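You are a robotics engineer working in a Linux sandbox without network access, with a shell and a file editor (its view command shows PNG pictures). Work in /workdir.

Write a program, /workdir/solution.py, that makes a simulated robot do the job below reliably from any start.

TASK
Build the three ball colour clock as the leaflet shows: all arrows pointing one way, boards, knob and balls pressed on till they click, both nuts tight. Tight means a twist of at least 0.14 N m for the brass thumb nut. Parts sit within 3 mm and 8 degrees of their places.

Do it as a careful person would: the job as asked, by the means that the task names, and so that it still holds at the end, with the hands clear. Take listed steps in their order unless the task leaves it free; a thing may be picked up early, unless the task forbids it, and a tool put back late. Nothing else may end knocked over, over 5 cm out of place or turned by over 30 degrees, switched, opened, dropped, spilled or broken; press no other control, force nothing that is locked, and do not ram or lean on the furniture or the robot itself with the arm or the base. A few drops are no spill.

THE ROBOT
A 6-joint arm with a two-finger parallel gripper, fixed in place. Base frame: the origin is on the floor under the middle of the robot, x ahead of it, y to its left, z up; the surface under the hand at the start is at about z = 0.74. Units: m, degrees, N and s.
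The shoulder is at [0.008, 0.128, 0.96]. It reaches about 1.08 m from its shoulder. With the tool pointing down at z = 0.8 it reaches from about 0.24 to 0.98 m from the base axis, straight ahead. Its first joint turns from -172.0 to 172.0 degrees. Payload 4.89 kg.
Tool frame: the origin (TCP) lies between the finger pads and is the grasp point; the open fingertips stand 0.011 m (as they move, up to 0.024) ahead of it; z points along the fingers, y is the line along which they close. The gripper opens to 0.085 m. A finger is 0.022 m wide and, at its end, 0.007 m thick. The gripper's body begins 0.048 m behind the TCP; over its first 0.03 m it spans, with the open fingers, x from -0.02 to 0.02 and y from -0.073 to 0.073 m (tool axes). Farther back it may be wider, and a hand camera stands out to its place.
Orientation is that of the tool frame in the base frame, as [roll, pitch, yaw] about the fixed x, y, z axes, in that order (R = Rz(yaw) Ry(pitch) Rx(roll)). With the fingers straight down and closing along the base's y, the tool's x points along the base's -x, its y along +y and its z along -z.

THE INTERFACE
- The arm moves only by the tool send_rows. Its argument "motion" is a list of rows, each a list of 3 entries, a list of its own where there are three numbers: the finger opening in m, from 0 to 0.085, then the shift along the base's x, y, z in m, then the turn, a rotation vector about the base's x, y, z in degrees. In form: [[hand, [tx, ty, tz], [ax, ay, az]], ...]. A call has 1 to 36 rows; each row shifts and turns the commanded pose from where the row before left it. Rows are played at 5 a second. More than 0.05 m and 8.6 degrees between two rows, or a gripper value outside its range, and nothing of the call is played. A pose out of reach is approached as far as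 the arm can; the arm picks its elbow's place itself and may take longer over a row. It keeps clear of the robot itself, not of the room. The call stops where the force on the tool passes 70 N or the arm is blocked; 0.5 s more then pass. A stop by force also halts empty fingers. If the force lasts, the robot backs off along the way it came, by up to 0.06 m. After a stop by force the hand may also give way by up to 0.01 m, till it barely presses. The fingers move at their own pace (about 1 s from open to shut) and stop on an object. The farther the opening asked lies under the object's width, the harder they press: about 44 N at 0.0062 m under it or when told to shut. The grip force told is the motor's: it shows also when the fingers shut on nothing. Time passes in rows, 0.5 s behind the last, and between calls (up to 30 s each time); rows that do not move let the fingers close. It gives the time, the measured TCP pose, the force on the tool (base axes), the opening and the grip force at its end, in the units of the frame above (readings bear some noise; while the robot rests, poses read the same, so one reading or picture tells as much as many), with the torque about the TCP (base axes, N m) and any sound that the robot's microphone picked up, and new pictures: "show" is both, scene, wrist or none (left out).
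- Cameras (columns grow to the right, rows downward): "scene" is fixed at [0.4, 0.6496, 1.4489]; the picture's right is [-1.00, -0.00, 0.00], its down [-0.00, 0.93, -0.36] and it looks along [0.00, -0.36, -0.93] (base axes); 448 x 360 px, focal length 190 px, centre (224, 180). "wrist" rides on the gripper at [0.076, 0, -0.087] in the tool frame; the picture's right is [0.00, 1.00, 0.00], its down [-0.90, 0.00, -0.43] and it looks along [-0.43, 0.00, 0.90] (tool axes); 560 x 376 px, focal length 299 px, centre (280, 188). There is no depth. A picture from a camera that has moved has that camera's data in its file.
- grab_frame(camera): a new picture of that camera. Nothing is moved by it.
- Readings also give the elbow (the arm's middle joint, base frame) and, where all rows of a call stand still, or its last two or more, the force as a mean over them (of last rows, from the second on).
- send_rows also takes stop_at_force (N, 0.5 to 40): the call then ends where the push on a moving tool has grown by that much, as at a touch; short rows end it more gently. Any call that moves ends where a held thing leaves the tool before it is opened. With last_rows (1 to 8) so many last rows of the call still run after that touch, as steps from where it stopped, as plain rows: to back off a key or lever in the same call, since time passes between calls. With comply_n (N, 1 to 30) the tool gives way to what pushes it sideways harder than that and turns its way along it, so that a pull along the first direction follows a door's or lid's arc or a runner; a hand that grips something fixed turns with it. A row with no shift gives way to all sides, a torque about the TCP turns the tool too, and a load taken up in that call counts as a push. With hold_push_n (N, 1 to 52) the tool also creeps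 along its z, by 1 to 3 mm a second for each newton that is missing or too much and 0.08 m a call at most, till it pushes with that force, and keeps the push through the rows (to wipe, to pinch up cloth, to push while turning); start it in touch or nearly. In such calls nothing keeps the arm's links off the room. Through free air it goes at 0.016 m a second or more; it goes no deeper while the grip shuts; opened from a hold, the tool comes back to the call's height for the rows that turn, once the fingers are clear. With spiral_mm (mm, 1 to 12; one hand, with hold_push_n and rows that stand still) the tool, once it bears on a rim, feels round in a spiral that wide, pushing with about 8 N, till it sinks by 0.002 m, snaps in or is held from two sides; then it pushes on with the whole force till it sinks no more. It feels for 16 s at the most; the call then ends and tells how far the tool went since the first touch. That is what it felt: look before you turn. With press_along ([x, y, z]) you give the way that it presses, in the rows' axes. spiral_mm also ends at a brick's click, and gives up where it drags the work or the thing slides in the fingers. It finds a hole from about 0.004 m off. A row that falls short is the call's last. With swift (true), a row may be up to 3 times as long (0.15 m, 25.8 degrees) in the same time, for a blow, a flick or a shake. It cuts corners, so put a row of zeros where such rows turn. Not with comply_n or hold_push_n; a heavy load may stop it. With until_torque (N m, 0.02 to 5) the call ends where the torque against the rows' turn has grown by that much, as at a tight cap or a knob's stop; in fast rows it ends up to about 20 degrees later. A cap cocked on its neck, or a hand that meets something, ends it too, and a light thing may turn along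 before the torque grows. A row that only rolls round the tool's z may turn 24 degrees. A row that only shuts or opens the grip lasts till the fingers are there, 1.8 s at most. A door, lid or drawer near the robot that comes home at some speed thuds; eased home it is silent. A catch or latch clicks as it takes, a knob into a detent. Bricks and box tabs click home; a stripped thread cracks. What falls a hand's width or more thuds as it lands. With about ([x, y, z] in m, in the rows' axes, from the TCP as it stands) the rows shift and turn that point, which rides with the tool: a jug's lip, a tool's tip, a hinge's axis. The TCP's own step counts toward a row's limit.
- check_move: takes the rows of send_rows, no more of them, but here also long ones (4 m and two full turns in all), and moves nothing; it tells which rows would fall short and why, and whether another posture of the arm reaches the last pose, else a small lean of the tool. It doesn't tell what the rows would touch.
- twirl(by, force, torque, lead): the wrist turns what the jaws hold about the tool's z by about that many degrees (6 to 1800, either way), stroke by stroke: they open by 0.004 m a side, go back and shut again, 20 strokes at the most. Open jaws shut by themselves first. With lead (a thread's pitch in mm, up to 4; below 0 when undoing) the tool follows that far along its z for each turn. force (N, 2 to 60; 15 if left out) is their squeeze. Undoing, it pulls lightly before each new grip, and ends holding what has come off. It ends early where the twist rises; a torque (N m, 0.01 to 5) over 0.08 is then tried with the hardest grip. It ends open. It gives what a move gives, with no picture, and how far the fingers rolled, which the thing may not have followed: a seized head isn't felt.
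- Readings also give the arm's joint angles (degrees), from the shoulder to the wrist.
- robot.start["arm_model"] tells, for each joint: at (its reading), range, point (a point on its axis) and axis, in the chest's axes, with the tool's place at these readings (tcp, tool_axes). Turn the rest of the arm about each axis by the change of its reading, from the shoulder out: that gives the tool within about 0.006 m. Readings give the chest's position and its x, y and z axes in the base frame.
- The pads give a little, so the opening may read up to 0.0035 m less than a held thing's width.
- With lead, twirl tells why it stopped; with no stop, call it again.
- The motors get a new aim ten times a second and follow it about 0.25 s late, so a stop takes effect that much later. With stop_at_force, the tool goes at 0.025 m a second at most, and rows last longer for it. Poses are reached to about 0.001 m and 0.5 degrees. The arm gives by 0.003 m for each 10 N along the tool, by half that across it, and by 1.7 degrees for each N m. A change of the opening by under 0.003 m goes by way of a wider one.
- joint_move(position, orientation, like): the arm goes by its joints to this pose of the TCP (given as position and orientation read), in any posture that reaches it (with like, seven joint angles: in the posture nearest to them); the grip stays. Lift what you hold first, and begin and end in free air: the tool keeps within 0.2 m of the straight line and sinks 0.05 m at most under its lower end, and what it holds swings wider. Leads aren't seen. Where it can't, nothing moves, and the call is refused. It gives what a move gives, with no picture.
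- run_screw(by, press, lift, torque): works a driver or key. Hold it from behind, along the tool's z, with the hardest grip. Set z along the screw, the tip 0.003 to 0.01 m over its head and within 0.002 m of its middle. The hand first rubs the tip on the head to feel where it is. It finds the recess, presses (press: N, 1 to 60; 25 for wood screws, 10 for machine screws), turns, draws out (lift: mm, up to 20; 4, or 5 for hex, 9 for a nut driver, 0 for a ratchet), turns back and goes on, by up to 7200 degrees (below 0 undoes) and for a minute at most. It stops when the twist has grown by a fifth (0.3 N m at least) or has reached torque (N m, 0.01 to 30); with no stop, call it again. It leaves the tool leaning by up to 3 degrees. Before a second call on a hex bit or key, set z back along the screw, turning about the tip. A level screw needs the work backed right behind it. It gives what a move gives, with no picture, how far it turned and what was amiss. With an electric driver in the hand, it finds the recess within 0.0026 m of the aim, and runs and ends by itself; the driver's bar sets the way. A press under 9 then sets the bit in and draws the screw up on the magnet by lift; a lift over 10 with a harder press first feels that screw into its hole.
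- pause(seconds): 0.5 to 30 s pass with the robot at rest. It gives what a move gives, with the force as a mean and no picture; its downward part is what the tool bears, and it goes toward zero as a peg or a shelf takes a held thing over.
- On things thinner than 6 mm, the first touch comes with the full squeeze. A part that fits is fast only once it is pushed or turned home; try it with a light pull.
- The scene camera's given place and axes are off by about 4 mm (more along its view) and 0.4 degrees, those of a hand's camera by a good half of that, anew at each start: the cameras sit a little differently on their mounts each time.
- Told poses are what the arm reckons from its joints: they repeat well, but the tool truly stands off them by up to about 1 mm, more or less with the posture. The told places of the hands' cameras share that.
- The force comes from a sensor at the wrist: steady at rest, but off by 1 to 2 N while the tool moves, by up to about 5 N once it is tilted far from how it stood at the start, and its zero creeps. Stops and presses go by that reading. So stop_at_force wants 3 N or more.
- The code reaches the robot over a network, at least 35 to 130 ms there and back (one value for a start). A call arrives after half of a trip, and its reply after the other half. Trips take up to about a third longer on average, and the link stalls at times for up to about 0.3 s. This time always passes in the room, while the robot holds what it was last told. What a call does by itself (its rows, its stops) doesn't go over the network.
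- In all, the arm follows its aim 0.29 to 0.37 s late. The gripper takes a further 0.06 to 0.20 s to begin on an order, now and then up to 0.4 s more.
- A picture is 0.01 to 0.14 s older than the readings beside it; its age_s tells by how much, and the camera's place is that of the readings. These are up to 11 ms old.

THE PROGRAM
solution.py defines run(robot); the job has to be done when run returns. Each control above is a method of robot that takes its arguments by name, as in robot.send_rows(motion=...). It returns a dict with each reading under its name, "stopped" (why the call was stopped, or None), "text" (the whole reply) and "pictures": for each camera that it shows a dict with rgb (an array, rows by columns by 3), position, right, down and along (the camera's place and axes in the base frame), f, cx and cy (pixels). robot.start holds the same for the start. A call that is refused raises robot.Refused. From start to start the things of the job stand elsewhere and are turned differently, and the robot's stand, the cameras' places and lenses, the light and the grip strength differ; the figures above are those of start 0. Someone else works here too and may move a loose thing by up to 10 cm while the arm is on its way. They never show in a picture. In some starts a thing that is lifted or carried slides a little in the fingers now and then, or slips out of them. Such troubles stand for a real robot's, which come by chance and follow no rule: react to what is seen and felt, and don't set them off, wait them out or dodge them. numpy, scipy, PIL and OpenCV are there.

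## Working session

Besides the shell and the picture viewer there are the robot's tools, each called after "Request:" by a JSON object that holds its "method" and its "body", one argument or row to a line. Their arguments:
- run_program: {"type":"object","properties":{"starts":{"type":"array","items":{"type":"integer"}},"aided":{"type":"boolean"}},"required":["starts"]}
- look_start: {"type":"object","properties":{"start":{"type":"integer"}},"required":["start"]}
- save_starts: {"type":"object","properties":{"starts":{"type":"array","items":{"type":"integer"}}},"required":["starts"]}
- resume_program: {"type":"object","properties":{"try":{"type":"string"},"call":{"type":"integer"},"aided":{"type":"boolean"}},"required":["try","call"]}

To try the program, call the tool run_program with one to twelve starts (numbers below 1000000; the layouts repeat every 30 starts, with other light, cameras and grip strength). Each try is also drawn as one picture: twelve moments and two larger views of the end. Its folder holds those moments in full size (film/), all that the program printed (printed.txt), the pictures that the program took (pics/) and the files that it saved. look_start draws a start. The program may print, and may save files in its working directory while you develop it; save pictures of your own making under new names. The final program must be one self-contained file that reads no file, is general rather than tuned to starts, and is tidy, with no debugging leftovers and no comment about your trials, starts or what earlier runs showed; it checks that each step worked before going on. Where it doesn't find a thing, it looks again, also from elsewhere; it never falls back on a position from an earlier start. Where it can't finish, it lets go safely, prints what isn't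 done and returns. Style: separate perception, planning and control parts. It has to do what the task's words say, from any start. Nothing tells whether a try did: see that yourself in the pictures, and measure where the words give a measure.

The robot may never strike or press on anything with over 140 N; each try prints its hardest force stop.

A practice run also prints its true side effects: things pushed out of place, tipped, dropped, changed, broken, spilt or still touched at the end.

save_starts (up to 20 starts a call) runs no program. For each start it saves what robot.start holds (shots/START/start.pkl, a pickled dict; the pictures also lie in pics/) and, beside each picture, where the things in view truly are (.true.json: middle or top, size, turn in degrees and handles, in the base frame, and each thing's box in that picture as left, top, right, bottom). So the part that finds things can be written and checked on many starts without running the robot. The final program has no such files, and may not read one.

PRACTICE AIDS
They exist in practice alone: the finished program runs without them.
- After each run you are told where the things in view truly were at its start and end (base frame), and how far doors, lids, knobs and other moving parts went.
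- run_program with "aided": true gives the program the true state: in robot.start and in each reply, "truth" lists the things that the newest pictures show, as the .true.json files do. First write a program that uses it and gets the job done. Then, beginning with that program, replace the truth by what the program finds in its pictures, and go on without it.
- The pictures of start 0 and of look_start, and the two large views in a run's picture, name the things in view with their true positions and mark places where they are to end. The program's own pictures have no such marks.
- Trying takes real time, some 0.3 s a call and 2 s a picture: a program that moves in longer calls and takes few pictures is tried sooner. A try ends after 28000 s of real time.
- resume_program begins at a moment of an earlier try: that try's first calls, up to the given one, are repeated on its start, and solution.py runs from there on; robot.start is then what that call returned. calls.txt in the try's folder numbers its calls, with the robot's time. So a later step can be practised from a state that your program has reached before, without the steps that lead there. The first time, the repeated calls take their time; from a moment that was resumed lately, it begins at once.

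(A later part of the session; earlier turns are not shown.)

```bash
cd /workdir; cat src/f_find.py | head -300
```

```text
# ======================================================================== perception: finding things

class Chart:
    """A picture laid flat: what a view shows of a level rectangle about a pose, x to the right and y down the rows."""

    def __init__(self, view, frame, size, step):
        self.frame, self.step = frame, step
        self.half = (np.round(np.asarray(size) / step) - 1) / 2
        grid = np.stack(np.meshgrid(*(np.arange(2 * h + 1) for h in self.half)), -1)
        points = self.point(grid)
        self.pixels = view.pixel(points)
        self.rgb = view.sample(self.pixels)
        self.seen = view.shows(points, 1)

    def point(self, uv):
        xy = (np.asarray(uv, float) - self.half) * self.step
        return self.frame(np.concatenate([xy, np.zeros_like(xy[..., :1])], -1))


def warmth(rgb):
    """High on wood, low on what is grey or white."""
    return (rgb[..., 0] - rgb[..., 2]) / (rgb.sum(-1) + 20)


def lightness(rgb):
    return np.log(rgb.sum(-1) + 20)


def find_outline(charts, feature, contrast, length, width, yaws=range(0, 180, 3)):
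    """The level rectangle over whose edges a feature rises most, going outward, with a score of 1 at the most.

    Of a rectangle with no width only the edge on its -y side counts.
    """
    chart, found = charts[0], []
    maps = [np.where(c.seen, feature(c.rgb), np.nan).astype(np.float32) for c in charts]
    n, m = int(round(length / chart.step / 2)), int(round(width / chart.step / 2))
    for yaw in yaws:
        spin = cv2.getRotationMatrix2D(tuple(chart.half), float(yaw), 1.0)
        spun = np.array([cv2.warpAffine(f, spin, f.shape[::-1], borderValue=float("nan")) for f in maps])
        score = np.zeros(spun.shape[1:], np.float32)
        for axis, half, offset in ((0, n, m), (1, m, n))[:2 if m else 1]:
            rise = np.clip((np.roll(spun, -2, axis + 1) - np.roll(spun, 2, axis + 1)) / contrast, -1, 1)
            rise = np.nansum(rise, 0) / np.maximum(np.isfinite(rise).sum(0), 1)
            along = ndimage.uniform_filter1d(rise, 2 * half + 1, 1 - axis, mode="constant") * half
            score += ndimage.shift(along, np.eye(2)[axis] * -offset, order=0) if m else 0
            score -= ndimage.shift(along, np.eye(2)[axis] * offset, order=0)
        v, u = np.unravel_index(score.argmax(), score.shape)
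        found.append((score[v, u] / (2 * (n + m) if m else n), yaw, cv2.invertAffineTransform(spin) @ [u, v, 1]))
    score, yaw, uv = max(found, key=lambda f: f[0])
    return float(score), flat_pose(chart.point(uv), chart.frame.yaw + yaw)


def find_mat(views):
    """The mat's pose, or None."""
    charts = [Chart(view, flat_pose([0.45, 0.2, TABLE_HEIGHT + MAT_TOP]), (1.8, 1.8), 0.006) for view in views]
    score, pose = find_outline(charts, warmth, 0.1, 0.64, 0.28)
    if pose.R[:, 1] @ pose.p < 0:
        pose = pose @ flat_pose([0, 0, 0], 180)
    found = fit(SHAPES["mat"], pose.shifted(-MAT_TOP * Z), views, [10, 10, 0.1, 0.02, 0.02, 2], (6, 4, 2, 1.5))
    return found.pose if score > 0.6 else None


def find_leaflet(views, mat):
    """The pose of the leaflet's page, or None: its foot is a pale line on the wood behind the mat."""
    charts = [Chart(view, mat @ flat_pose([0, 0.27, 0]), (0.9, 0.26), 0.004) for view in views]
    score, foot = find_outline(charts, warmth, 0.06, 0.42, 0.0, range(-24, 25, 2))
    page = foot @ Pose(turn(LEAFLET_LEAN * X))
    found = fit(SHAPES["page"], page, views, [30, 10, 1, 1, 0.3, 3], (12, 8, 4, 2), axes=foot.R)
    return found.pose if score > 0.5 else None


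def find_base(views, mat):
    """The base's pose, or None: it is a white plate, and its sockets tell which way round it lies."""
    charts = [Chart(view, mat @ flat_pose([0, 0.03, 0.018]), (0.8, 0.56), 0.002) for view in views]
    plate = find_outline(charts, lambda rgb: -lightness(rgb), 0.4, 0.209, 0.116)[1].shifted(-0.01 * Z)
    found = max((fit(SHAPES["base"], plate @ flat_pose([0, 0, 0], yaw), views, [8, 8, 1, 0.5, 0.5, 3], (6, 4, 2, 1.5))
                 for yaw in (0, 180)), key=lambda f: f.support)
    return found.pose if found.support > 0.35 else None


def silhouette(view, things, floor):
    """The pixels that these things cover."""
    mask = np.zeros(view.rgb.shape[:2], np.uint8)
    for thing in things:
        for solid in thing.shape.solids:
            points = thing.pose(solid.skin(0.012))
            points[:, 2] = np.maximum(points[:, 2], floor)
            points = points[view.camera.local(points)[:, 2] > 0.02]
            if len(points) > 2:
                cv2.fillConvexPoly(mask, cv2.convexHull(np.round(view.pixel(points)).astype(np.int32)), 1)
    return mask > 0


def grown(mask, pixels):
    return cv2.dilate(mask.astype(np.uint8), np.ones((2 * pixels + 1,) * 2, np.uint8)) > 0


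def opened(mask, size):
    return cv2.morphologyEx(mask.astype(np.uint8), cv2.MORPH_OPEN, np.ones((size, size))) > 0


def closed(mask, size):
    return cv2.morphologyEx(mask.astype(np.uint8), cv2.MORPH_CLOSE, np.ones((size, size))) > 0


def oddness(rgb, behind, grain=0.11):
    """Over 1 where a pixel is neither its background nor a shadow on it."""
    change = np.log(rgb + 12) - np.log(behind + 12)
    lighter = change.mean(-1)
    tint = np.linalg.norm(change - lighter[..., None], axis=-1)
    return np.maximum(tint / (grain + 0.15 * np.maximum(-lighter, 0)), np.maximum(lighter / 0.2, -lighter / 0.6))


class Backdrop:
    """What a view would show of the bare mat and table, and which of its pixels stand out from that."""

    def __init__(self, view, bench):
        self.view = view
        uv = np.stack(np.meshgrid(*(np.arange(n) for n in view.size)), -1)
        top, low = (np.abs(bench.mat.local(view.at_height(uv, bench.table + z)) - [0, y, 0])
                    for z, y in ((MAT_TOP, 0), (0, 0.15)))
        mat = (top[..., :2] < [0.32, 0.14]).all(-1)
        table = (low[..., :2] < [0.57, 0.343]).all(-1) & ~mat
        known = [bench.fittings()] + bench.clock()
        known += [] if bench.leaflet is None else [Thing("leaflet", bench.leaflet)]
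        fingers = cv2.resize(view.fingers, tuple(view.size), interpolation=cv2.INTER_NEAREST) < 1
        self.bare = (mat | table) & ~grown(silhouette(view, known, bench.table), 2) & ~grown(fingers, 4)
        slab = silhouette(view, [Thing("slab", bench.mat)], bench.table)
        seam = grown(slab, 3) & grown(~mat, 3)
        shades = np.log(cv2.GaussianBlur(view.smooth, (0, 0), 0.8) + 12)
        self.sharp = np.linalg.norm(np.gradient(shades, axis=(0, 1)), axis=(0, 3)) > 0.07
        layers = [self._smooth(mask & self.bare & ~seam, colour) for mask, colour in ((mat, GREY), (table, WOOD))]
        self.behind = np.where(mat[..., None], *layers)
        self.light = self.behind / np.where(mat[..., None], GREY, WOOD).astype(np.float32)
        self.evened = view.smooth / self.light
        odd = oddness(view.smooth, self.behind, np.where(mat, 0.075, 0.11))
        odd[seam] = np.min([oddness(view.smooth[seam], (s * layers[0][seam] + (1 - s) * layers[1][seam]) * shade)
                            for s in (0, 0.5, 1) for shade in (1, 0.45)], 0)
        self.odd = closed(opened((odd > 1) & self.bare, 3), 5)

    def recall(self, earlier, base, bench):
        """Lets pixels of the clock stand out where they differ from an earlier view, in which the base stood so."""
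        view = self.view
        uv = np.stack(np.meshgrid(*(np.arange(n) for n in view.size)), -1)
        points = base(bench.base.local(view.at_height(uv, bench.base.p[2] + 0.015)))
        now, then = np.log(view.smooth + 25), np.log(earlier.sample(earlier.pixel(points)) + 25)
        then += np.median(now - then, (0, 1))
        change = np.maximum(now - cv2.dilate(then, None), cv2.erode(then, None) - now).max(-1)
        clock = grown(silhouette(view, bench.clock(), bench.table), 2) & view.shows(view.at_height(uv, bench.table))
        self.bare |= clock
        self.odd |= closed(opened(clock & (change > 0.07), 2), 9)

    def _smooth(self, mask, nominal):
        """The colour of one surface all over the picture, with the things on it left out."""
        rgb, mask = self.view.smooth[::4, ::4], mask[::4, ::4]
        typical = np.median(rgb[mask], 0) if mask.sum() > 30 else np.array(nominal, np.float32) * rgb.mean() / 130
        colour = np.broadcast_to(typical, rgb.shape)
        tinted = oddness(rgb, typical * rgb.sum(-1, keepdims=True) / typical.sum()) > 1.5
        busy = grown(self.sharp, 4)[::4, ::4] | tinted
        for sigmas in ((14,), (14, 7), (7, 4), (4,)):
            weight = (mask & ~busy).astype(np.float32)[..., None]
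            for sigma in sigmas:
                blurred, trust = cv2.GaussianBlur(np.dstack([rgb * weight, weight]), (0, 0), sigma), 0.5 / sigma ** 2
                colour = (blurred[..., :3] + trust * colour) / (blurred[..., 3:] + trust)
            busy = grown(mask & (oddness(rgb, colour) > 0.9), 1)
        return cv2.resize(colour.astype(np.float32), tuple(self.view.size))

    def spots(self, things, floor):
        """The patches that stand out and are none of these things: their middles, areas (m2) and pixels."""
        left = self.odd & ~grown(silhouette(self.view, things, floor), 3)
        labels, count = ndimage.label(opened(left, 4))
        found = []
        for i in range(1, count + 1):
            pixels = np.argwhere(labels == i)[:, ::-1]
            middle = self.view.at_height(pixels.mean(0), floor + 0.013)
            depth = self.view.camera.local(middle)[2]
            area = len(pixels) * (depth / self.view.f) ** 2 * depth / np.linalg.norm(middle - self.view.eye)
            if area > 70e-6 and self.sharp[labels == i].sum() > 1.5 * np.sqrt(len(pixels)):
                found.append((middle, area, pixels))
        return sorted(found, key=lambda f: -f[1])


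def lying(kind, R, point, floor):
    """A part turned by R, with its middle over a point and its lowest corner at this height."""
    shape = SHAPES[kind]
    pose = Pose(R, point - R @ shape.middle)
    return pose.shifted((floor - pose(shape.skin)[:, 2].min()) * Z)


def stances(kind, point, bench, upset):
    """The ways in which a part may lie at a point: upright, on the level or on the mat's edge; or else upset."""
    floors = bench.floors(point)
    yaws = [turn(Z * yaw) for yaw in range(0, 360, 8 if kind == "blue" else 12 if kind in BOARDS else 15)]
    turns = yaws if kind in BOARDS else [np.eye(3)]
    if upset:
        sideways = [yaw @ turn(roll * X) for yaw in yaws for roll in ((90, 270) if kind in BOARDS else (90,))]
        leaning = [yaw @ turn(roll * X) for yaw in yaws[::2] for roll in (45, 135) if kind in ROUND]
        turns = (sideways + leaning + [R @ turn(180 * X) for R in turns]) * (kind != "ball")
    poses = [lying(kind, R, point, floor) for R in turns for floor in floors]
    place = bench.mat.local(point)[:2]
    for axis in np.flatnonzero(np.abs(np.abs(place) - [0.32, 0.14]) < 0.5 * SHAPES[kind].size[0] + 0.01):
        hinge = np.cross(Z, bench.mat.R[:, axis] * np.sign(place[axis]))
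        leans = () if upset or kind == "ball" else (10,) if kind == "blue" else (17, 34) if kind in BOARDS else (20, 45)
        poses += [lying(kind, turn(hinge * lean) @ R, point, bench.table) for R in turns for lean in leans]
        if floors[0] > bench.table and kind not in BOARDS:
            poses += [lying(kind, R, point, bench.table) for R in turns]
    return poses


def painted(view, shape, pose):
    """A small picture of a shape: its pixels, which of them it covers, and their colours."""
    corners = view.pixel(pose(shape.skin))
    uv = np.stack(np.meshgrid(*(np.arange(a - 1, b + 2) for a, b in
                                zip(np.floor(corners.min(0)), np.ceil(corners.max(0))))), -1)
    depth, colour = shape.cast(pose.local(view.eye), view.ray(uv.reshape(-1, 2)) @ pose.R)
    return uv, np.isfinite(depth).reshape(uv.shape[:2]), colour.reshape(*uv.shape[:2], 3)


def sweep(shape, pose, views, slack):
    """Slides a shape level by up to slack, to where the pictures' edges run as its own; gives a score and the pose."""
    middle, score, count = pose(shape.middle), 0.0, 0
    step = max(1.4 * min(np.linalg.norm(view.eye - middle) / view.f for view in views), slack / 12)
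    shifts = np.stack(np.meshgrid(*[spread(-slack, slack, step)] * 2, 0), -1).reshape(-1, 3)
    for view in views:
        edges = Edges(view, shape, pose)
        if len(edges.uv):
            some = slice(None, None, 1 + len(edges.uv) // 90)
            moves = (view.pixel(middle + shifts) - view.pixel(middle)).astype(np.float32)
            (u, v), uv = edges.normal[some].T, edges.uv[some].astype(np.float32)
            grid = [uv[:, i] + moves[:, i, None] for i in (0, 1)]
            grain = [cv2.remap(term, *grid, cv2.INTER_LINEAR) for term in view.grain]
            score, count = score + grain[0] @ (u * u - v * v) + grain[1] @ (2 * u * v), count + len(u)
    return (score.max() / count, pose.shifted(shifts[score.argmax()])) if count else (0.0, pose)


def kinship(seen, drawn):
    """Whether pixels have these colours on the whole, from 0 to 1; glare may have washed them out."""
    tints = [(c - c.mean(1, keepdims=True)).mean(0) / (c.mean() + 20) for c in (seen, drawn)]
    faded = np.clip(tints[0] @ tints[1] / (tints[1] @ tints[1] + 1e-3), 0.3 if seen.mean() < 130 else 0.0, 1.5)
    miss = np.linalg.norm(tints[0] - faded * tints[1]) / (0.15 + 0.15 * np.linalg.norm(tints[0]))
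    return float(np.exp(-0.5 * miss ** 2) * np.clip(0.6 + faded, 0, 1) ** (np.linalg.norm(tints[1]) > 0.2))


def likeness(backdrop, thing):
    """How well a thing's colours and extent agree with a view, from 0 to 1."""
    view = backdrop.view
    uv, covered, colour = painted(view, thing.shape, thing.pose)
    plain = covered & (view.sample(uv, backdrop.bare.astype(np.float32)) > 0.5)
    if plain.sum() > max(20, 0.3 * covered.sum()):
        covered, filled = plain, view.sample(uv, backdrop.odd.astype(np.float32))[plain].mean()
    elif covered.sum() > 20 and view.shows(thing.middle):
        filled = 0.5
    else:
        return 0.5
    return kinship(view.sample(uv, backdrop.evened)[covered], colour[covered]) * (0.4 + 0.6 * filled)


def settle(kind, pose, views, bench, others=()):
    """Fits a loose part to the views, and lays it level unless they show it leaning."""
    shape, loose = SHAPES[kind], (1e-3 if kind == "ball" else 8)
    reaches = (9, 6, 4, 2) if kind in ("ball", "bar", "blue") else (4, 3, 2, 1.5)
    found = fit(shape, pose, views, [6, 6, 2.5, loose, loose, 10], reaches, others=others)
    axis = found.pose.R[:, np.abs(found.pose.R[2]).argmax()]
    up = Z * np.sign(axis[2])
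    middle = found.pose(shape.middle)
    flat = min((lying(kind, turn_between(axis, up) @ found.pose.R, middle, floor) for floor in bench.floors(middle)),
               key=lambda p: abs(p.p[2] - found.pose.p[2]))
    if angle(axis, up) < 16 and abs(flat(shape.middle)[2] - middle[2]) < 0.004:
        level_fit = fit(shape, flat, views, [3, 3, 0.2, 0.05, 0.05, 5], (2.5, 1.5), others=others)
        if level_fit.support > found.support - 0.03:
            return level_fit
    return found


def judge(kind, pose, backdrops, bench):
    """A part fitted from this first guess, with its merit from 0 to 1."""
    near = [t for t in bench.clock() if t.shape.distance(t.pose.local([pose.p]))[0] < 0.045]
    found = settle(kind, pose, [b.view for b in backdrops], bench, near)
    thing = Thing(kind, found.pose)
    thing.merit = found.support * np.sqrt(np.mean([likeness(b, thing) for b in backdrops])) * (found.count > 15)
    thing.merit *= np.clip(1.4 - bench.sunk(thing) / 0.005, 0, 1)
    return thing


def recognise(spot, backdrops, bench, kinds, enough, tumbled=ROUND):
    """The part that best explains a spot in the first of these views; or None. Tumbled kinds may lie upset."""
    point, _, pixels = spot
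    first, views = backdrops[0], [b.view for b in backdrops]
    colours = first.evened[pixels[:, 1], pixels[:, 0]]
    extent = np.ptp(first.view.at_height(pixels, point[2]), axis=0).max()
    chances = {}
    for kind in kinds:
        _, covered, colour = painted(first.view, SHAPES[kind], lying(kind, np.eye(3), point, bench.table))
        share, kin = covered.sum() / len(pixels), kinship(colours, colour[covered])
        if share < 0.5 or share < 5 and kin > 0.02:
            chances[kind] = (kin + 0.05) * min(share, 1 / share)
    kinds = sorted(chances, key=chances.get, reverse=True)
    best, best_rank = None, 0.0
    for kind, upset in [(kind, False) for kind in kinds] + [(kind, True) for kind in kinds if kind in tumbled]:
        slack = np.clip(abs(extent - SHAPES[kind].size[0]) / 2, 0.008, 0.03)
```

```bash
cd /workdir; for d in runs/024_start*; do echo == $d; cat $d/printed.txt | head -12; grep -h "tighten" $d/log.txt | sed 's/  */ /g' | cut -c1-100; done
```

```text
== runs/024_start100
left nut: the part slipped out of the fingers
right nut: the part slipped out of the fingers
left ball: the part doesn't go on
left ball: the part doesn't go on
The clock is built.
cpu 151 calls 760
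 tighten 0.21 -0.03 True 1.3 [ 0.04 0.12 -0.1 ] 22.8
 tighten 0.21 0.02 True 0.7 [ 0.11 0.1 -0.09] 23.1
 tighten 0.21 0.02 True 2.9 [ 0.06 0.06 -0.02] 23.5
 tighten 0.21 0.01 True 1.9 [-0.02 0.1 -0.12] 22.7
== runs/024_start102
red board: the part is no longer there
The clock is built.
cpu 76 calls 514
 tighten 0.21 0.01 True 3.7 [ 0.08 -0.14 -0.04] 22.0
 tighten 0.21 0.02 True 1.1 [ 0. -0.2 -0.05] 22.2
 tighten 0.21 0.0 True 1.9 [-0.09 -0.21 -0.04] 21.7
 tighten 0.21 0.02 True 1.5 [ 0.03 -0.27 -0.01] 21.9
== runs/024_start103
knob: the part is no longer there
The clock is built.
cpu 120 calls 525
 tighten 0.21 -0.03 True 2.5 [-0.01 -0.16 0. ] 34.9
 tighten 0.21 -0.01 True 1.0 [-0.05 -0.03 -0.11] 35.1
 tighten 0.21 -0.05 True 3.8 [-0.12 -0.14 0.04] 34.7
 tighten 0.21 0.0 True 0.6 [-0.1 -0.07 -0.09] 34.9
== runs/024_start104
The clock is built.
cpu 211 calls 581
 tighten 0.21 0.01 True 6.1 [ 0.05 0.03 -0.09] 20.8
 tighten 0.21 -0.02 False 35.7 [-0.01 0. 0.13] 20.9
 tighten 0.19 0.01 True 0.9 [-0.02 0.01 -0.06] 20.7
 tighten 0.21 0.01 True 4.3 [ 0.02 0.04 -0.03] 20.8
 tighten 0.21 0.02 True 29.9 [ 0.03 0.06 -0.03] 20.9
== runs/024_start107
The clock is built.
cpu 55 calls 502
 tighten 0.21 -0.02 True 14.4 [ 0.19 -0.11 -0.2 ] 33.7
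 tighten 0.21 0.0 True 0.9 [ 0.16 -0.04 -0.2 ] 34.1
 tighten 0.21 -0.02 True 5.4 [ 0.08 0. -0.08] 34.0
 tighten 0.21 0.02 True 0.7 [ 0.12 -0.04 -0.16] 34.1
== runs/024_start108
right nut: the part slipped out of the fingers
The clock is built.
cpu 75 calls 513
 tighten 0.21 0.01 True 1.9 [-0.02 -0.03 -0.06] 32.0
 tighten 0.21 -0.02 True 0.9 [ 0.05 0.05 -0.14] 31.7
 tighten 0.21 0.0 True 0.8 [-0.04 0.02 -0.13] 31.8
 tighten 0.21 0.01 True 0.4 [-0.04 -0.1 -0.13] 32.2
== runs/024_start110
right green board: the part is no longer there
knob: the part slipped out of the fingers
knob: the part slipped out of the fingers
The clock is built.
cpu 246 calls 603
 tighten 0.21 0.0 True 7.8 [-0.06 -0.07 -0.15] 31.2
 tighten 0.21 0.0 True 1.2 [-0.14 -0.05 -0.17] 31.8
 tighten 0.21 0.01 True 1.6 [-0.09 -0.06 -0.17] 31.6
 tighten 0.21 0.01 True 0.8 [-0.12 -0.06 -0.13] 31.1
== runs/024_start111
left nut: the part is no longer there
right nut: the part slipped out of the fingers
The clock is built.
cpu 64 calls 542
 tighten 0.21 0.0 True 1.8 [ 0.06 -0.05 -0.04] 39.9
 tighten 0.21 0.02 True 0.4 [ 0.14 0. -0.17] 39.3
 tighten 0.21 0.02 True 5.1 [ 0.03 0.08 -0.17] 39.8
 tighten 0.21 0.02 True 0.5 [ 0.04 0.05 -0.14] 39.5
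== runs/024_start113
The clock is built.
cpu 102 calls 539
 tighten 0.21 0.0 True 7.0 [-0.2 -0.04 -0.16] 39.8
 tighten 0.21 -0.03 True 1.8 [-0.29 -0.21 0. ] 40.0
 tighten 0.21 -0.02 True 2.0 [-0.17 0.05 -0.11] 40.0
 tighten 0.21 -0.01 True 0.7 [-0.11 -0.1 -0.17] 40.1
== runs/024_start114
The clock is built.
cpu 70 calls 523
 tighten 0.21 -0.01 True 23.7 [ 0.09 0. -0.07] 26.5
 tighten 0.21 -0.01 True 0.8 [ 0.09 -0.02 -0.11] 26.0
 tighten 0.21 -0.03 True 4.0 [-0.07 0.08 0. ] 25.9
 tighten 0.21 -0.01 True 0.7 [-0.02 -0.05 -0.05] 25.7
== runs/024_start115
red board: the part slipped out of the fingers
The clock is built.
cpu 65 calls 533
 tighten 0.21 0.0 True 3.0 [ 0.22 0.1 -0.07] 33.1
 tighten 0.21 0.01 True 0.8 [ 0.28 0.09 -0.13] 33.9
 tighten 0.21 0.0 True 3.2 [ 0.07 0.08 -0.08] 33.9
 tighten 0.21 0.0 True 1.0 [ 0.13 0.07 -0.14] 33.9
== runs/024_start117
middle ball: the part doesn't go on
middle ball: the part doesn't go on
The clock is built.
cpu 300 calls 782
 tighten 0.21 -0.01 True 1.0 [ 0.08 0.03 -0.19] 40.4
 tighten 0.21 0.02 True 0.6 [ 0.01 0.05 -0.18] 41.6
 tighten 0.21 -0.02 True 1.6 [ 0.01 0.04 -0.16] 40.6
 tighten 0.21 0.01 True 0.5 [ 0.02 -0.05 -0.19] 40.6
```

```bash
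cd /workdir; cat src/f_find.py | sed -n 300,490p; cat src/g_bench.py
```

```text
        slack = np.clip(abs(extent - SHAPES[kind].size[0]) / 2, 0.008, 0.03)
        matches = [sweep(SHAPES[kind], pose, views[:2], slack) for pose in stances(kind, point, bench, upset)]
        matches.sort(key=lambda m: -m[0] * usual(m[1]))
        for score, pose in matches[:3]:
            if score > 0.75 * matches[0][0] and likeness(first, Thing(kind, pose)) > 0.06:
                thing = judge(kind, pose, backdrops, bench)
                explained = grown(silhouette(first.view, [thing], 0), 2)[pixels[:, 1], pixels[:, 0]].mean()
                rank = thing.merit * min(1.0, explained + 0.1) * usual(thing.pose)
                best, best_rank = (thing, rank) if rank > best_rank else (best, best_rank)
        if best_rank > enough:
            break
    return best


def usual(pose):
    """Parts mostly stand upright, or else lie flat: a weight in favour of that."""
    return 1.0 if pose.tilt < 3 else 0.92 if abs(wrap(4 * pose.tilt)) < 100 else 0.86


def settle_bar(pose, views, bench):
    """Fits the bar from several rolls about its length, and lays it flat if it lies so."""
    shape = SHAPES["bar"]
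    rough = fit(shape, pose, views, [6, 6, 4, 8, 3, 3], (8, 5, 3), axes=pose.R).pose
    rolled = [rough.turned(turn(roll * rough.R[:, 0]), rough(0.003 * Z)) for roll in (0, -9, 9, -17, 17)]
    fits = [fit(shape, start, views, [3, 3, 2, 3, 2, 2], (3, 2, 1.5), axes=start.R) for start in rolled]
    found = max(fits, key=lambda f: f.support)
    flat = lying("bar", turn(Z * found.pose.yaw), found.pose(shape.middle), bench.ground(found.pose.p))
    if found.pose.tilt < 2.5 and abs(flat.p[2] - found.pose.p[2]) < 0.002:
        found = fit(shape, flat, views, [3, 3, 0.03, 0.01, 0.01, 2], (2.5, 1.5))
    return Thing("bar", found.pose, merit=found.support * (found.count > 100))


def find_bar(backdrops, bench):
    """The bar, or None: it is a dark strip that may lie level or slope from a rail or the mat's edge."""
    views = [b.view for b in backdrops]
    charts = [Chart(view, bench.mat @ flat_pose([0, 0.06, 0.017]), (1.1, 0.52), 0.003) for view in views]
    for chart, backdrop in zip(charts, backdrops):
        chart.seen &= backdrop.view.sample(chart.pixels, backdrop.bare.astype(np.float32)) > 0.5
    strips = [find_outline(some, lightness, 0.35, 0.216, 0.038) for some in [charts] + [[c] for c in charts]]
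    fits = []
    for _, strip in sorted(strips, key=lambda s: -s[0])[:3]:
        high = [(lift, slope) for lift in (0.012, 0.024) for slope in (0, -7, 7) if bench.over_base(strip.p)]
        for lift, slope in [(0.001, 0), (-0.012, 0), (-0.004, 5), (-0.004, -5)] + high:
            pose = (strip @ Pose(turn(slope * Y))).shifted(lift * Z)
            fits.append(fit(SHAPES["bar"], pose, views, [8, 8, 5, 10, 4, 3], (8, 5, 3, 2, 1.5), axes=strip.R))
    found = settle_bar(max(fits, key=lambda f: f.support * (f.count > 100)).pose, views, bench)
    return found if found.merit > 0.4 else None


def find_parts(backdrops, bench, kinds, known=(), tumbled=ROUND, region=(0 * Z, np.inf)):
    """The loose parts in these views, other than those known; the region is a middle and a radius."""
    found = []
    for backdrop in backdrops:
        tried = []
        while True:
            spots = [spot for spot in backdrop.spots([*known, *found], bench.table)
                     if gap(spot[0], region[0]) < region[1] and all(gap(spot[0], p) > 0.006 for p in tried)]
            if not spots:
                break
            point = spots[0][0]
            tried.append(point)
            others = sorted((b for b in backdrops if b is not backdrop and b.view.shows(point, 12)),
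                            key=lambda b: np.linalg.norm(b.view.eye - point))
            thing = recognise(spots[0], [backdrop] + others[:2], bench, kinds, 0.56, tumbled)
            if thing and thing.merit > 0.3 and all(t.shape.distance(t.pose.local([thing.middle]))[0] > 0.004
                                                   for t in [*known, *found]):
                found.append(thing)
    return found


def examine(backdrops, bench, guess, known=(), tumbled=ROUND):
    """The part that lies where one was thought to be, recognised afresh in each of these close views."""
    if guess.kind == "bar":
        bar = settle_bar(guess.pose, [b.view for b in backdrops], bench)
        return bar if bar.merit > 0.55 else max(bar, find_bar(backdrops, bench) or bar, key=lambda t: t.merit)
    found = [judge(guess.kind, guess.pose, backdrops, bench)]
    for backdrop in backdrops:
        aim = backdrop.view.pixel(guess.middle)
        spots = [s for s in backdrop.spots(known, bench.table) if np.linalg.norm(s[2] - aim, axis=1).min() < 12]
        if spots and max(t.merit for t in found) < 0.62:
            in_turn = [backdrop] + [b for b in backdrops if b is not backdrop]
            found += filter(None, [recognise(spots[0], in_turn, bench, bench.small_kinds(), 0.66, tumbled)])
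    best = max(found, key=lambda t: t.merit * usual(t.pose) * t.shape.size[0] ** 0.25)
    if best.kind in BOARDS:
        reverse = judge(best.kind, best.pose @ flat_pose([0, 0, 0], 180), backdrops, bench)
        best, worse = sorted((best, reverse), key=lambda t: -t.merit)
        best.merit = min(best.merit, 0.42 + 2 * (best.merit - worse.merit))
    elif best.kind in ("knob", "nut"):
        over = best.pose.turned(turn(180 * best.pose.R[:, 0]), best.middle)
        starts = [over] + [over.shifted(0.004 * over.R[:, 2] * way) for way in (-1, 1) if best.kind == "nut"]
        ends = [best] + [judge(best.kind, pose, backdrops, bench) for pose in starts]
        best = max(ends, key=lambda t: t.merit + 0.15 * any(shows_bore(b.view, t) for b in backdrops))
    return best


def shows_bore(view, thing):
    """Whether a view shows the dark hole in a knob's foot where it should be."""
    if thing.kind != "knob" or angle(view.eye - thing.pose.p, -thing.pose.R[:, 2]) > 75:
        return False
    hole, rim = (lightness(view.sample(view.pixel(thing.pose(ring(0 * Z, r * MM, 1.0)[0])))) for r in (1.2, 5.7))
    return np.percentile(rim, 25) - np.median(hole) > 0.15


def is_there(backdrops, bench, thing):
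    """Whether a part is still where it was, as far as these views can tell."""
    seeing = [b for b in backdrops if b.view.shows(thing.middle, 15)]
    return not seeing or judge(thing.kind, thing.pose, seeing, bench).merit > 0.28


def find_hole(views, centre):
    """The direction of a ball's hole, a dark disc, from its centre; None if no view shows it."""
    radius, best, found = SHAPES["ball"].solids[0].radius, 0.2, None
    holes = unit(Block(0, 0, 30, 30, -15, 15).skin(0.0008))
    u = unit(np.cross(holes, [0.31, 0.83, 0.07]))[:, None]
    a = np.radians(np.arange(0, 360, 30))[:, None]
    around = np.cos(a) * u + np.sin(a) * np.cross(holes[:, None], u)
    for view in views:
        toward = unit(view.eye - centre)
        near = holes @ toward > np.cos(np.radians(66))
        rings = [holes[near, None] * np.cos(r) + around[near] * np.sin(r) for r in np.radians([6, 12, 20.5])]
        shade = [lightness(view.sample(view.pixel(centre + radius * ring_))) for ring_ in rings]
        rim = np.where(rings[2] @ toward > 0.3, shade[2] - shade[1], np.nan)
        contrast = np.minimum(np.nanpercentile(rim, 20, axis=1), np.median(shade[2], 1) - shade[0].mean(1))
        if contrast.max() > best:
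            best, found = contrast.max(), holes[near][contrast.argmax()]
    return found


DIRECTIONS = unit(Block(0, 0, 30, 30, -15, 15).skin(0.003))


def with_hole(ball, before, views):
    """A ball turned as its hole lies, by these views and by what was known of it before."""
    R, unseen = (before.pose.R, before.unseen) if before.kind == "ball" else (np.eye(3), None)
    hole = find_hole(views, ball.pose.p)
    toward = np.array([unit(view.eye - ball.pose.p) for view in views])
    if hole is not None:
        R, unseen = turn_between(-Z, hole), None
    elif unseen is not None:
        unseen = unseen[(unseen @ R.T @ toward.T).max(1) < np.cos(np.radians(55))]
        if not len(unseen):
            R, unseen = np.eye(3), None
    elif (toward @ -R[:, 2]).max() > np.cos(np.radians(45)):
        R = np.eye(3)
    return Thing("ball", Pose(R, ball.pose.p), merit=ball.merit, unseen=unseen)


def find_held(view, held):
    """How a part really sits in the fingers, which centre it but may let it slide; with the picture's support."""
    fits, spin = [], 1e-3 if held.kind == "ball" else 1
    slides = [(0, 0, 0), (0, 4, 0), (0, -3, 0), (4, 0, 0), (-4, 0, 0), (0, 8, 0)]
    for x, z, roll in slides + [(0, 2, roll) for roll in (-10, 10, -22, 22) if held.kind != "ball"]:
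        pose = held.pose.turned(turn(roll * Y), held.middle).shifted(np.array([x, 0, z]) * MM)
        found = fit(held.shape, view.tool @ pose, [view], [1.5, 0.4, 0.8, spin, 3 * spin, 1.5 * spin], (5, 3, 2, 1.5),
                    axes=view.tool.R)
        fits.append((found.support - (0.12 if roll else 0.06 if x or z else 0.0), found))
        if fits[0][0] > 0.55:
            break
    best = max(fits, key=lambda f: f[0])[1]
    return view.tool.inverse() @ best.pose, best.support


def is_reversed(view, held):
    """Whether a held board looks more as if it pointed the other way."""
    return find_held(view, held.at(held.pose @ flat_pose([0, 0, 0], 180)))[1] > find_held(view, held)[1] + 0.04


def find_seated(views, bench, thing, entry):
    """Fits a part that should be on its seat, but may stand as high over it as where it enters."""
    loose, fits = 1e-3 if thing.kind == "ball" else 3, []
    for height in np.arange(0, entry + 0.002, 0.004):
        fits.append(fit(thing.shape, thing.pose.shifted(height * Z), views, [3, 3, 3, loose, loose, 4],
                        (6, 4, 2.5, 1.5), others=bench.clock()))
        if fits[0].support > 0.6:
            break
    best = max(fits, key=lambda f: f.support + 0.06 * (f is fits[0]))
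    kin = [kinship(view.sample(uv)[covered], colour[covered]) for view in views
           for uv, covered, colour in [painted(view, thing.shape, best.pose)] if covered.any()]
    return Thing(thing.kind, best.pose, merit=best.support * min(1.0, 0.5 + 2 * max(kin, default=0.0)))


def track_base(views, bench, doubt, others=()):
    """Fits the base, with the parts on it, to new views."""
    whole = Group([Thing("base", Pose())] + bench.fitted)
    reaches = (4, 2.5, 1.5) if doubt < 2 else (12, 8, 4, 2.5, 1.5)
    return fit(whole, bench.base, views, [doubt, doubt, 0.1 * doubt, 0.05 * doubt, 0.05 * doubt, doubt / 2], reaches,
               others=others)


# ======================================================================== planning: the bench and the room round the hand

class Thing:
    """Something on the bench or in the hand. The merit tells how well the pictures bear it out.

    A ball's hole is taken to lie at its -z; if it doesn't, unseen holds the directions where it may still be.
    """

    def __init__(self, kind, pose, shape=None, merit=1.0, unseen=None):
        self.kind, self.pose, self.shape, self.merit = kind, pose, shape or SHAPES[kind], merit
        self.unseen = unseen

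    def at(self, pose):
        return Thing(self.kind, pose, self.shape, self.merit, self.unseen)

    @property
    def middle(self):
        return self.pose(self.shape.middle)

    @property
    def vague(self):
        return self.shape is not SHAPES[self.kind]

    def lump(self):
        """The thing as an upright drum that would hold it, for taking it in whatever way there is room."""
        skin = self.pose(self.shape.skin)
        low, across = skin[:, 2].min(), 2 * np.linalg.norm((skin - self.middle)[:, :2], axis=1).max()
        drum = Drum(0, 0, across / MM, 0, np.ptp(skin[:, 2]) / MM, GROUND)
        return Thing(self.kind, flat_pose([*self.middle[:2], low]), Shape([drum], [], 1.0), self.merit)


def misplacement(thing, wanted):
    """How far a part is to the side of where it is wanted, how far over it, and by how much it is turned."""
    turned = angle(thing.pose.R[:, 2], wanted.pose.R[:, 2]) if thing.kind in ROUND else thing.pose.apart(wanted.pose)[1]
    return gap(thing.middle, wanted.middle), thing.middle[2] - wanted.middle[2], turned * (thing.kind != "ball")


class Bench:
    """What is known of the bench. The mat's axes: x along it, y away from the robot, the origin on the table."""

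    def __init__(self, mat):
        self.mat, self.leaflet, self.base = mat, None, None
        self.fitted, self.loose = [], []

    @property
    def table(self):
        return self.mat.p[2]

    def ground(self, point):
        on_mat = SLAB.distance(self.mat.local(point) * [1, 1, 0] + MM * Z) < 0
        return self.table + MAT_TOP * on_mat

    def over_base(self, point):
        return self.base is not None and bool((np.abs(self.base.local(point)[:2]) < [0.11, 0.063]).all())

    def floors(self, point):
        """The heights at which a part may lie about a point: the ground's, or those of the clock's broad faces."""
        if not self.over_base(point):
            return [self.ground(point)]
        eye = np.array([point[0], point[1], self.table + 5.0])
        around = np.stack(np.meshgrid(*[spread(-0.01, 0.01, 0.004)] * 2, -5.0), -1).reshape(-1, 3)
        depths = Group(self.clock()).cast(eye, unit(around), False)[0]
        heights, counts = np.unique(np.round(np.maximum(eye[2] - depths, self.ground(point)), 3), return_counts=True)
        return [heights[i] for i in np.argsort(-counts)[:2]]

    def sunk(self, thing):
        """How deep a thing would be in the table, the mat or the clock."""
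        solid = [Thing("slab", self.mat)] + self.clock() * self.over_base(thing.middle)
        if any(np.linalg.norm(part.middle - thing.middle) < 0.008 for part in solid[2:]):
            return np.inf
        return -self.distance(thing.pose(thing.shape.skin), solid).min()

    def clock(self):
        """The base and the parts on it."""
        if self.base is None:
            return []
        return [Thing("base", self.base)] + [Thing(part.kind, self.base @ part.pose) for part in self.fitted]

    def host(self, step):
        return next(thing for thing in self.clock() if thing.kind == step.host)

    def seat(self, step):
        return self.host(step).pose @ step.seat

    def missing(self, kind):
        """How many parts of a kind are still to go on."""
        return sum(step.kind == kind for step in LEAFLET[len(self.fitted):])

    def small_kinds(self):
        return [kind for kind in SMALL if self.missing(kind)]

    def suspects(self, kind):
        """The loose things that may be of this kind: those taken for it, then those of which there are too many.

        One that lies on the clock comes first.
        """
        kinds = [thing.kind for thing in self.loose]
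        spare = [t for t in self.loose if t.kind != kind and kinds.count(t.kind) > self.missing(t.kind)]
        own = [t for t in self.loose if t.kind == kind]
        return sorted(own, key=lambda t: -t.merit - self.over_base(t.middle)) + sorted(spare, key=lambda t: t.merit)

    def fittings(self):
        """The rails and pegs on the mat."""
        return Thing("fittings", self.mat)

    def fixtures(self):
        behind = Thing("back", self.mat) if self.leaflet is None else Thing("leaflet", self.leaflet)
        return [Thing("mat", self.mat), Thing("wall", self.mat), behind]

    def things(self):
        return self.fixtures() + self.clock() + self.loose

    def near(self, point, radius):
        return [t for t in self.things() if t.shape.distance(t.pose.local([point]), 0.0)[0] < radius]

    def distance(self, points, things):
        found = points[..., 2] - self.table
        for thing in things:
            found = np.minimum(found, thing.shape.distance(thing.pose.local(points)))
        return found


@functools.lru_cache(64)
def hand_balls(opening):
    """The hand as balls in the tool's axes: their middles and radii."""
    half, tip = opening / 2, fingertip(opening)
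    rows = [(0.0, 7.0, 11.0), (5.0, 7.5, 11.0), (10.0, 8.0, 11.0), (15.0, 12.0, 11.0), (22.0, 14.0, 11.0),
            (30.0, 14.0, 11.0)]
    balls = [(x * MM, side * (half + y * MM), tip - back * MM, 0.0) for back, thick, wide in rows for side in (-1, 1)
             for x in np.linspace(-wide, wide, 6) for y in (0.0, thick)]
    for side, x in itertools.product((-1, 1), (-0.006, 0.006)):
        balls += [(x, side * (half + 0.011), tip - 0.045, 0.011), (x, side * (half / 2 + 0.036), tip - 0.060, 0.014),
                  (x, side * (half / 2 + 0.036), tip - 0.080, 0.015)]
    balls += [(0, y, -0.068, 0.021) for y in (-0.02, 0, 0.02)] + [(0, 0, -0.11, 0.043)]
    balls += [(*0.04 * level(a)[:2], z, 0.02) for a in range(0, 360, 36) for z in (-0.123, -0.148, -0.173, -0.2)]
    balls += [(0.082, y, -0.099, 0.024) for y in (-0.025, 0, 0.025)]
    return np.array(balls)[:, :3], np.array(balls)[:, 3]


def stacked(poses, points):
    """The same points at many poses."""
    return points @ np.array([pose.R.T for pose in poses]) + np.array([pose.p for pose in poses])[:, None]
```

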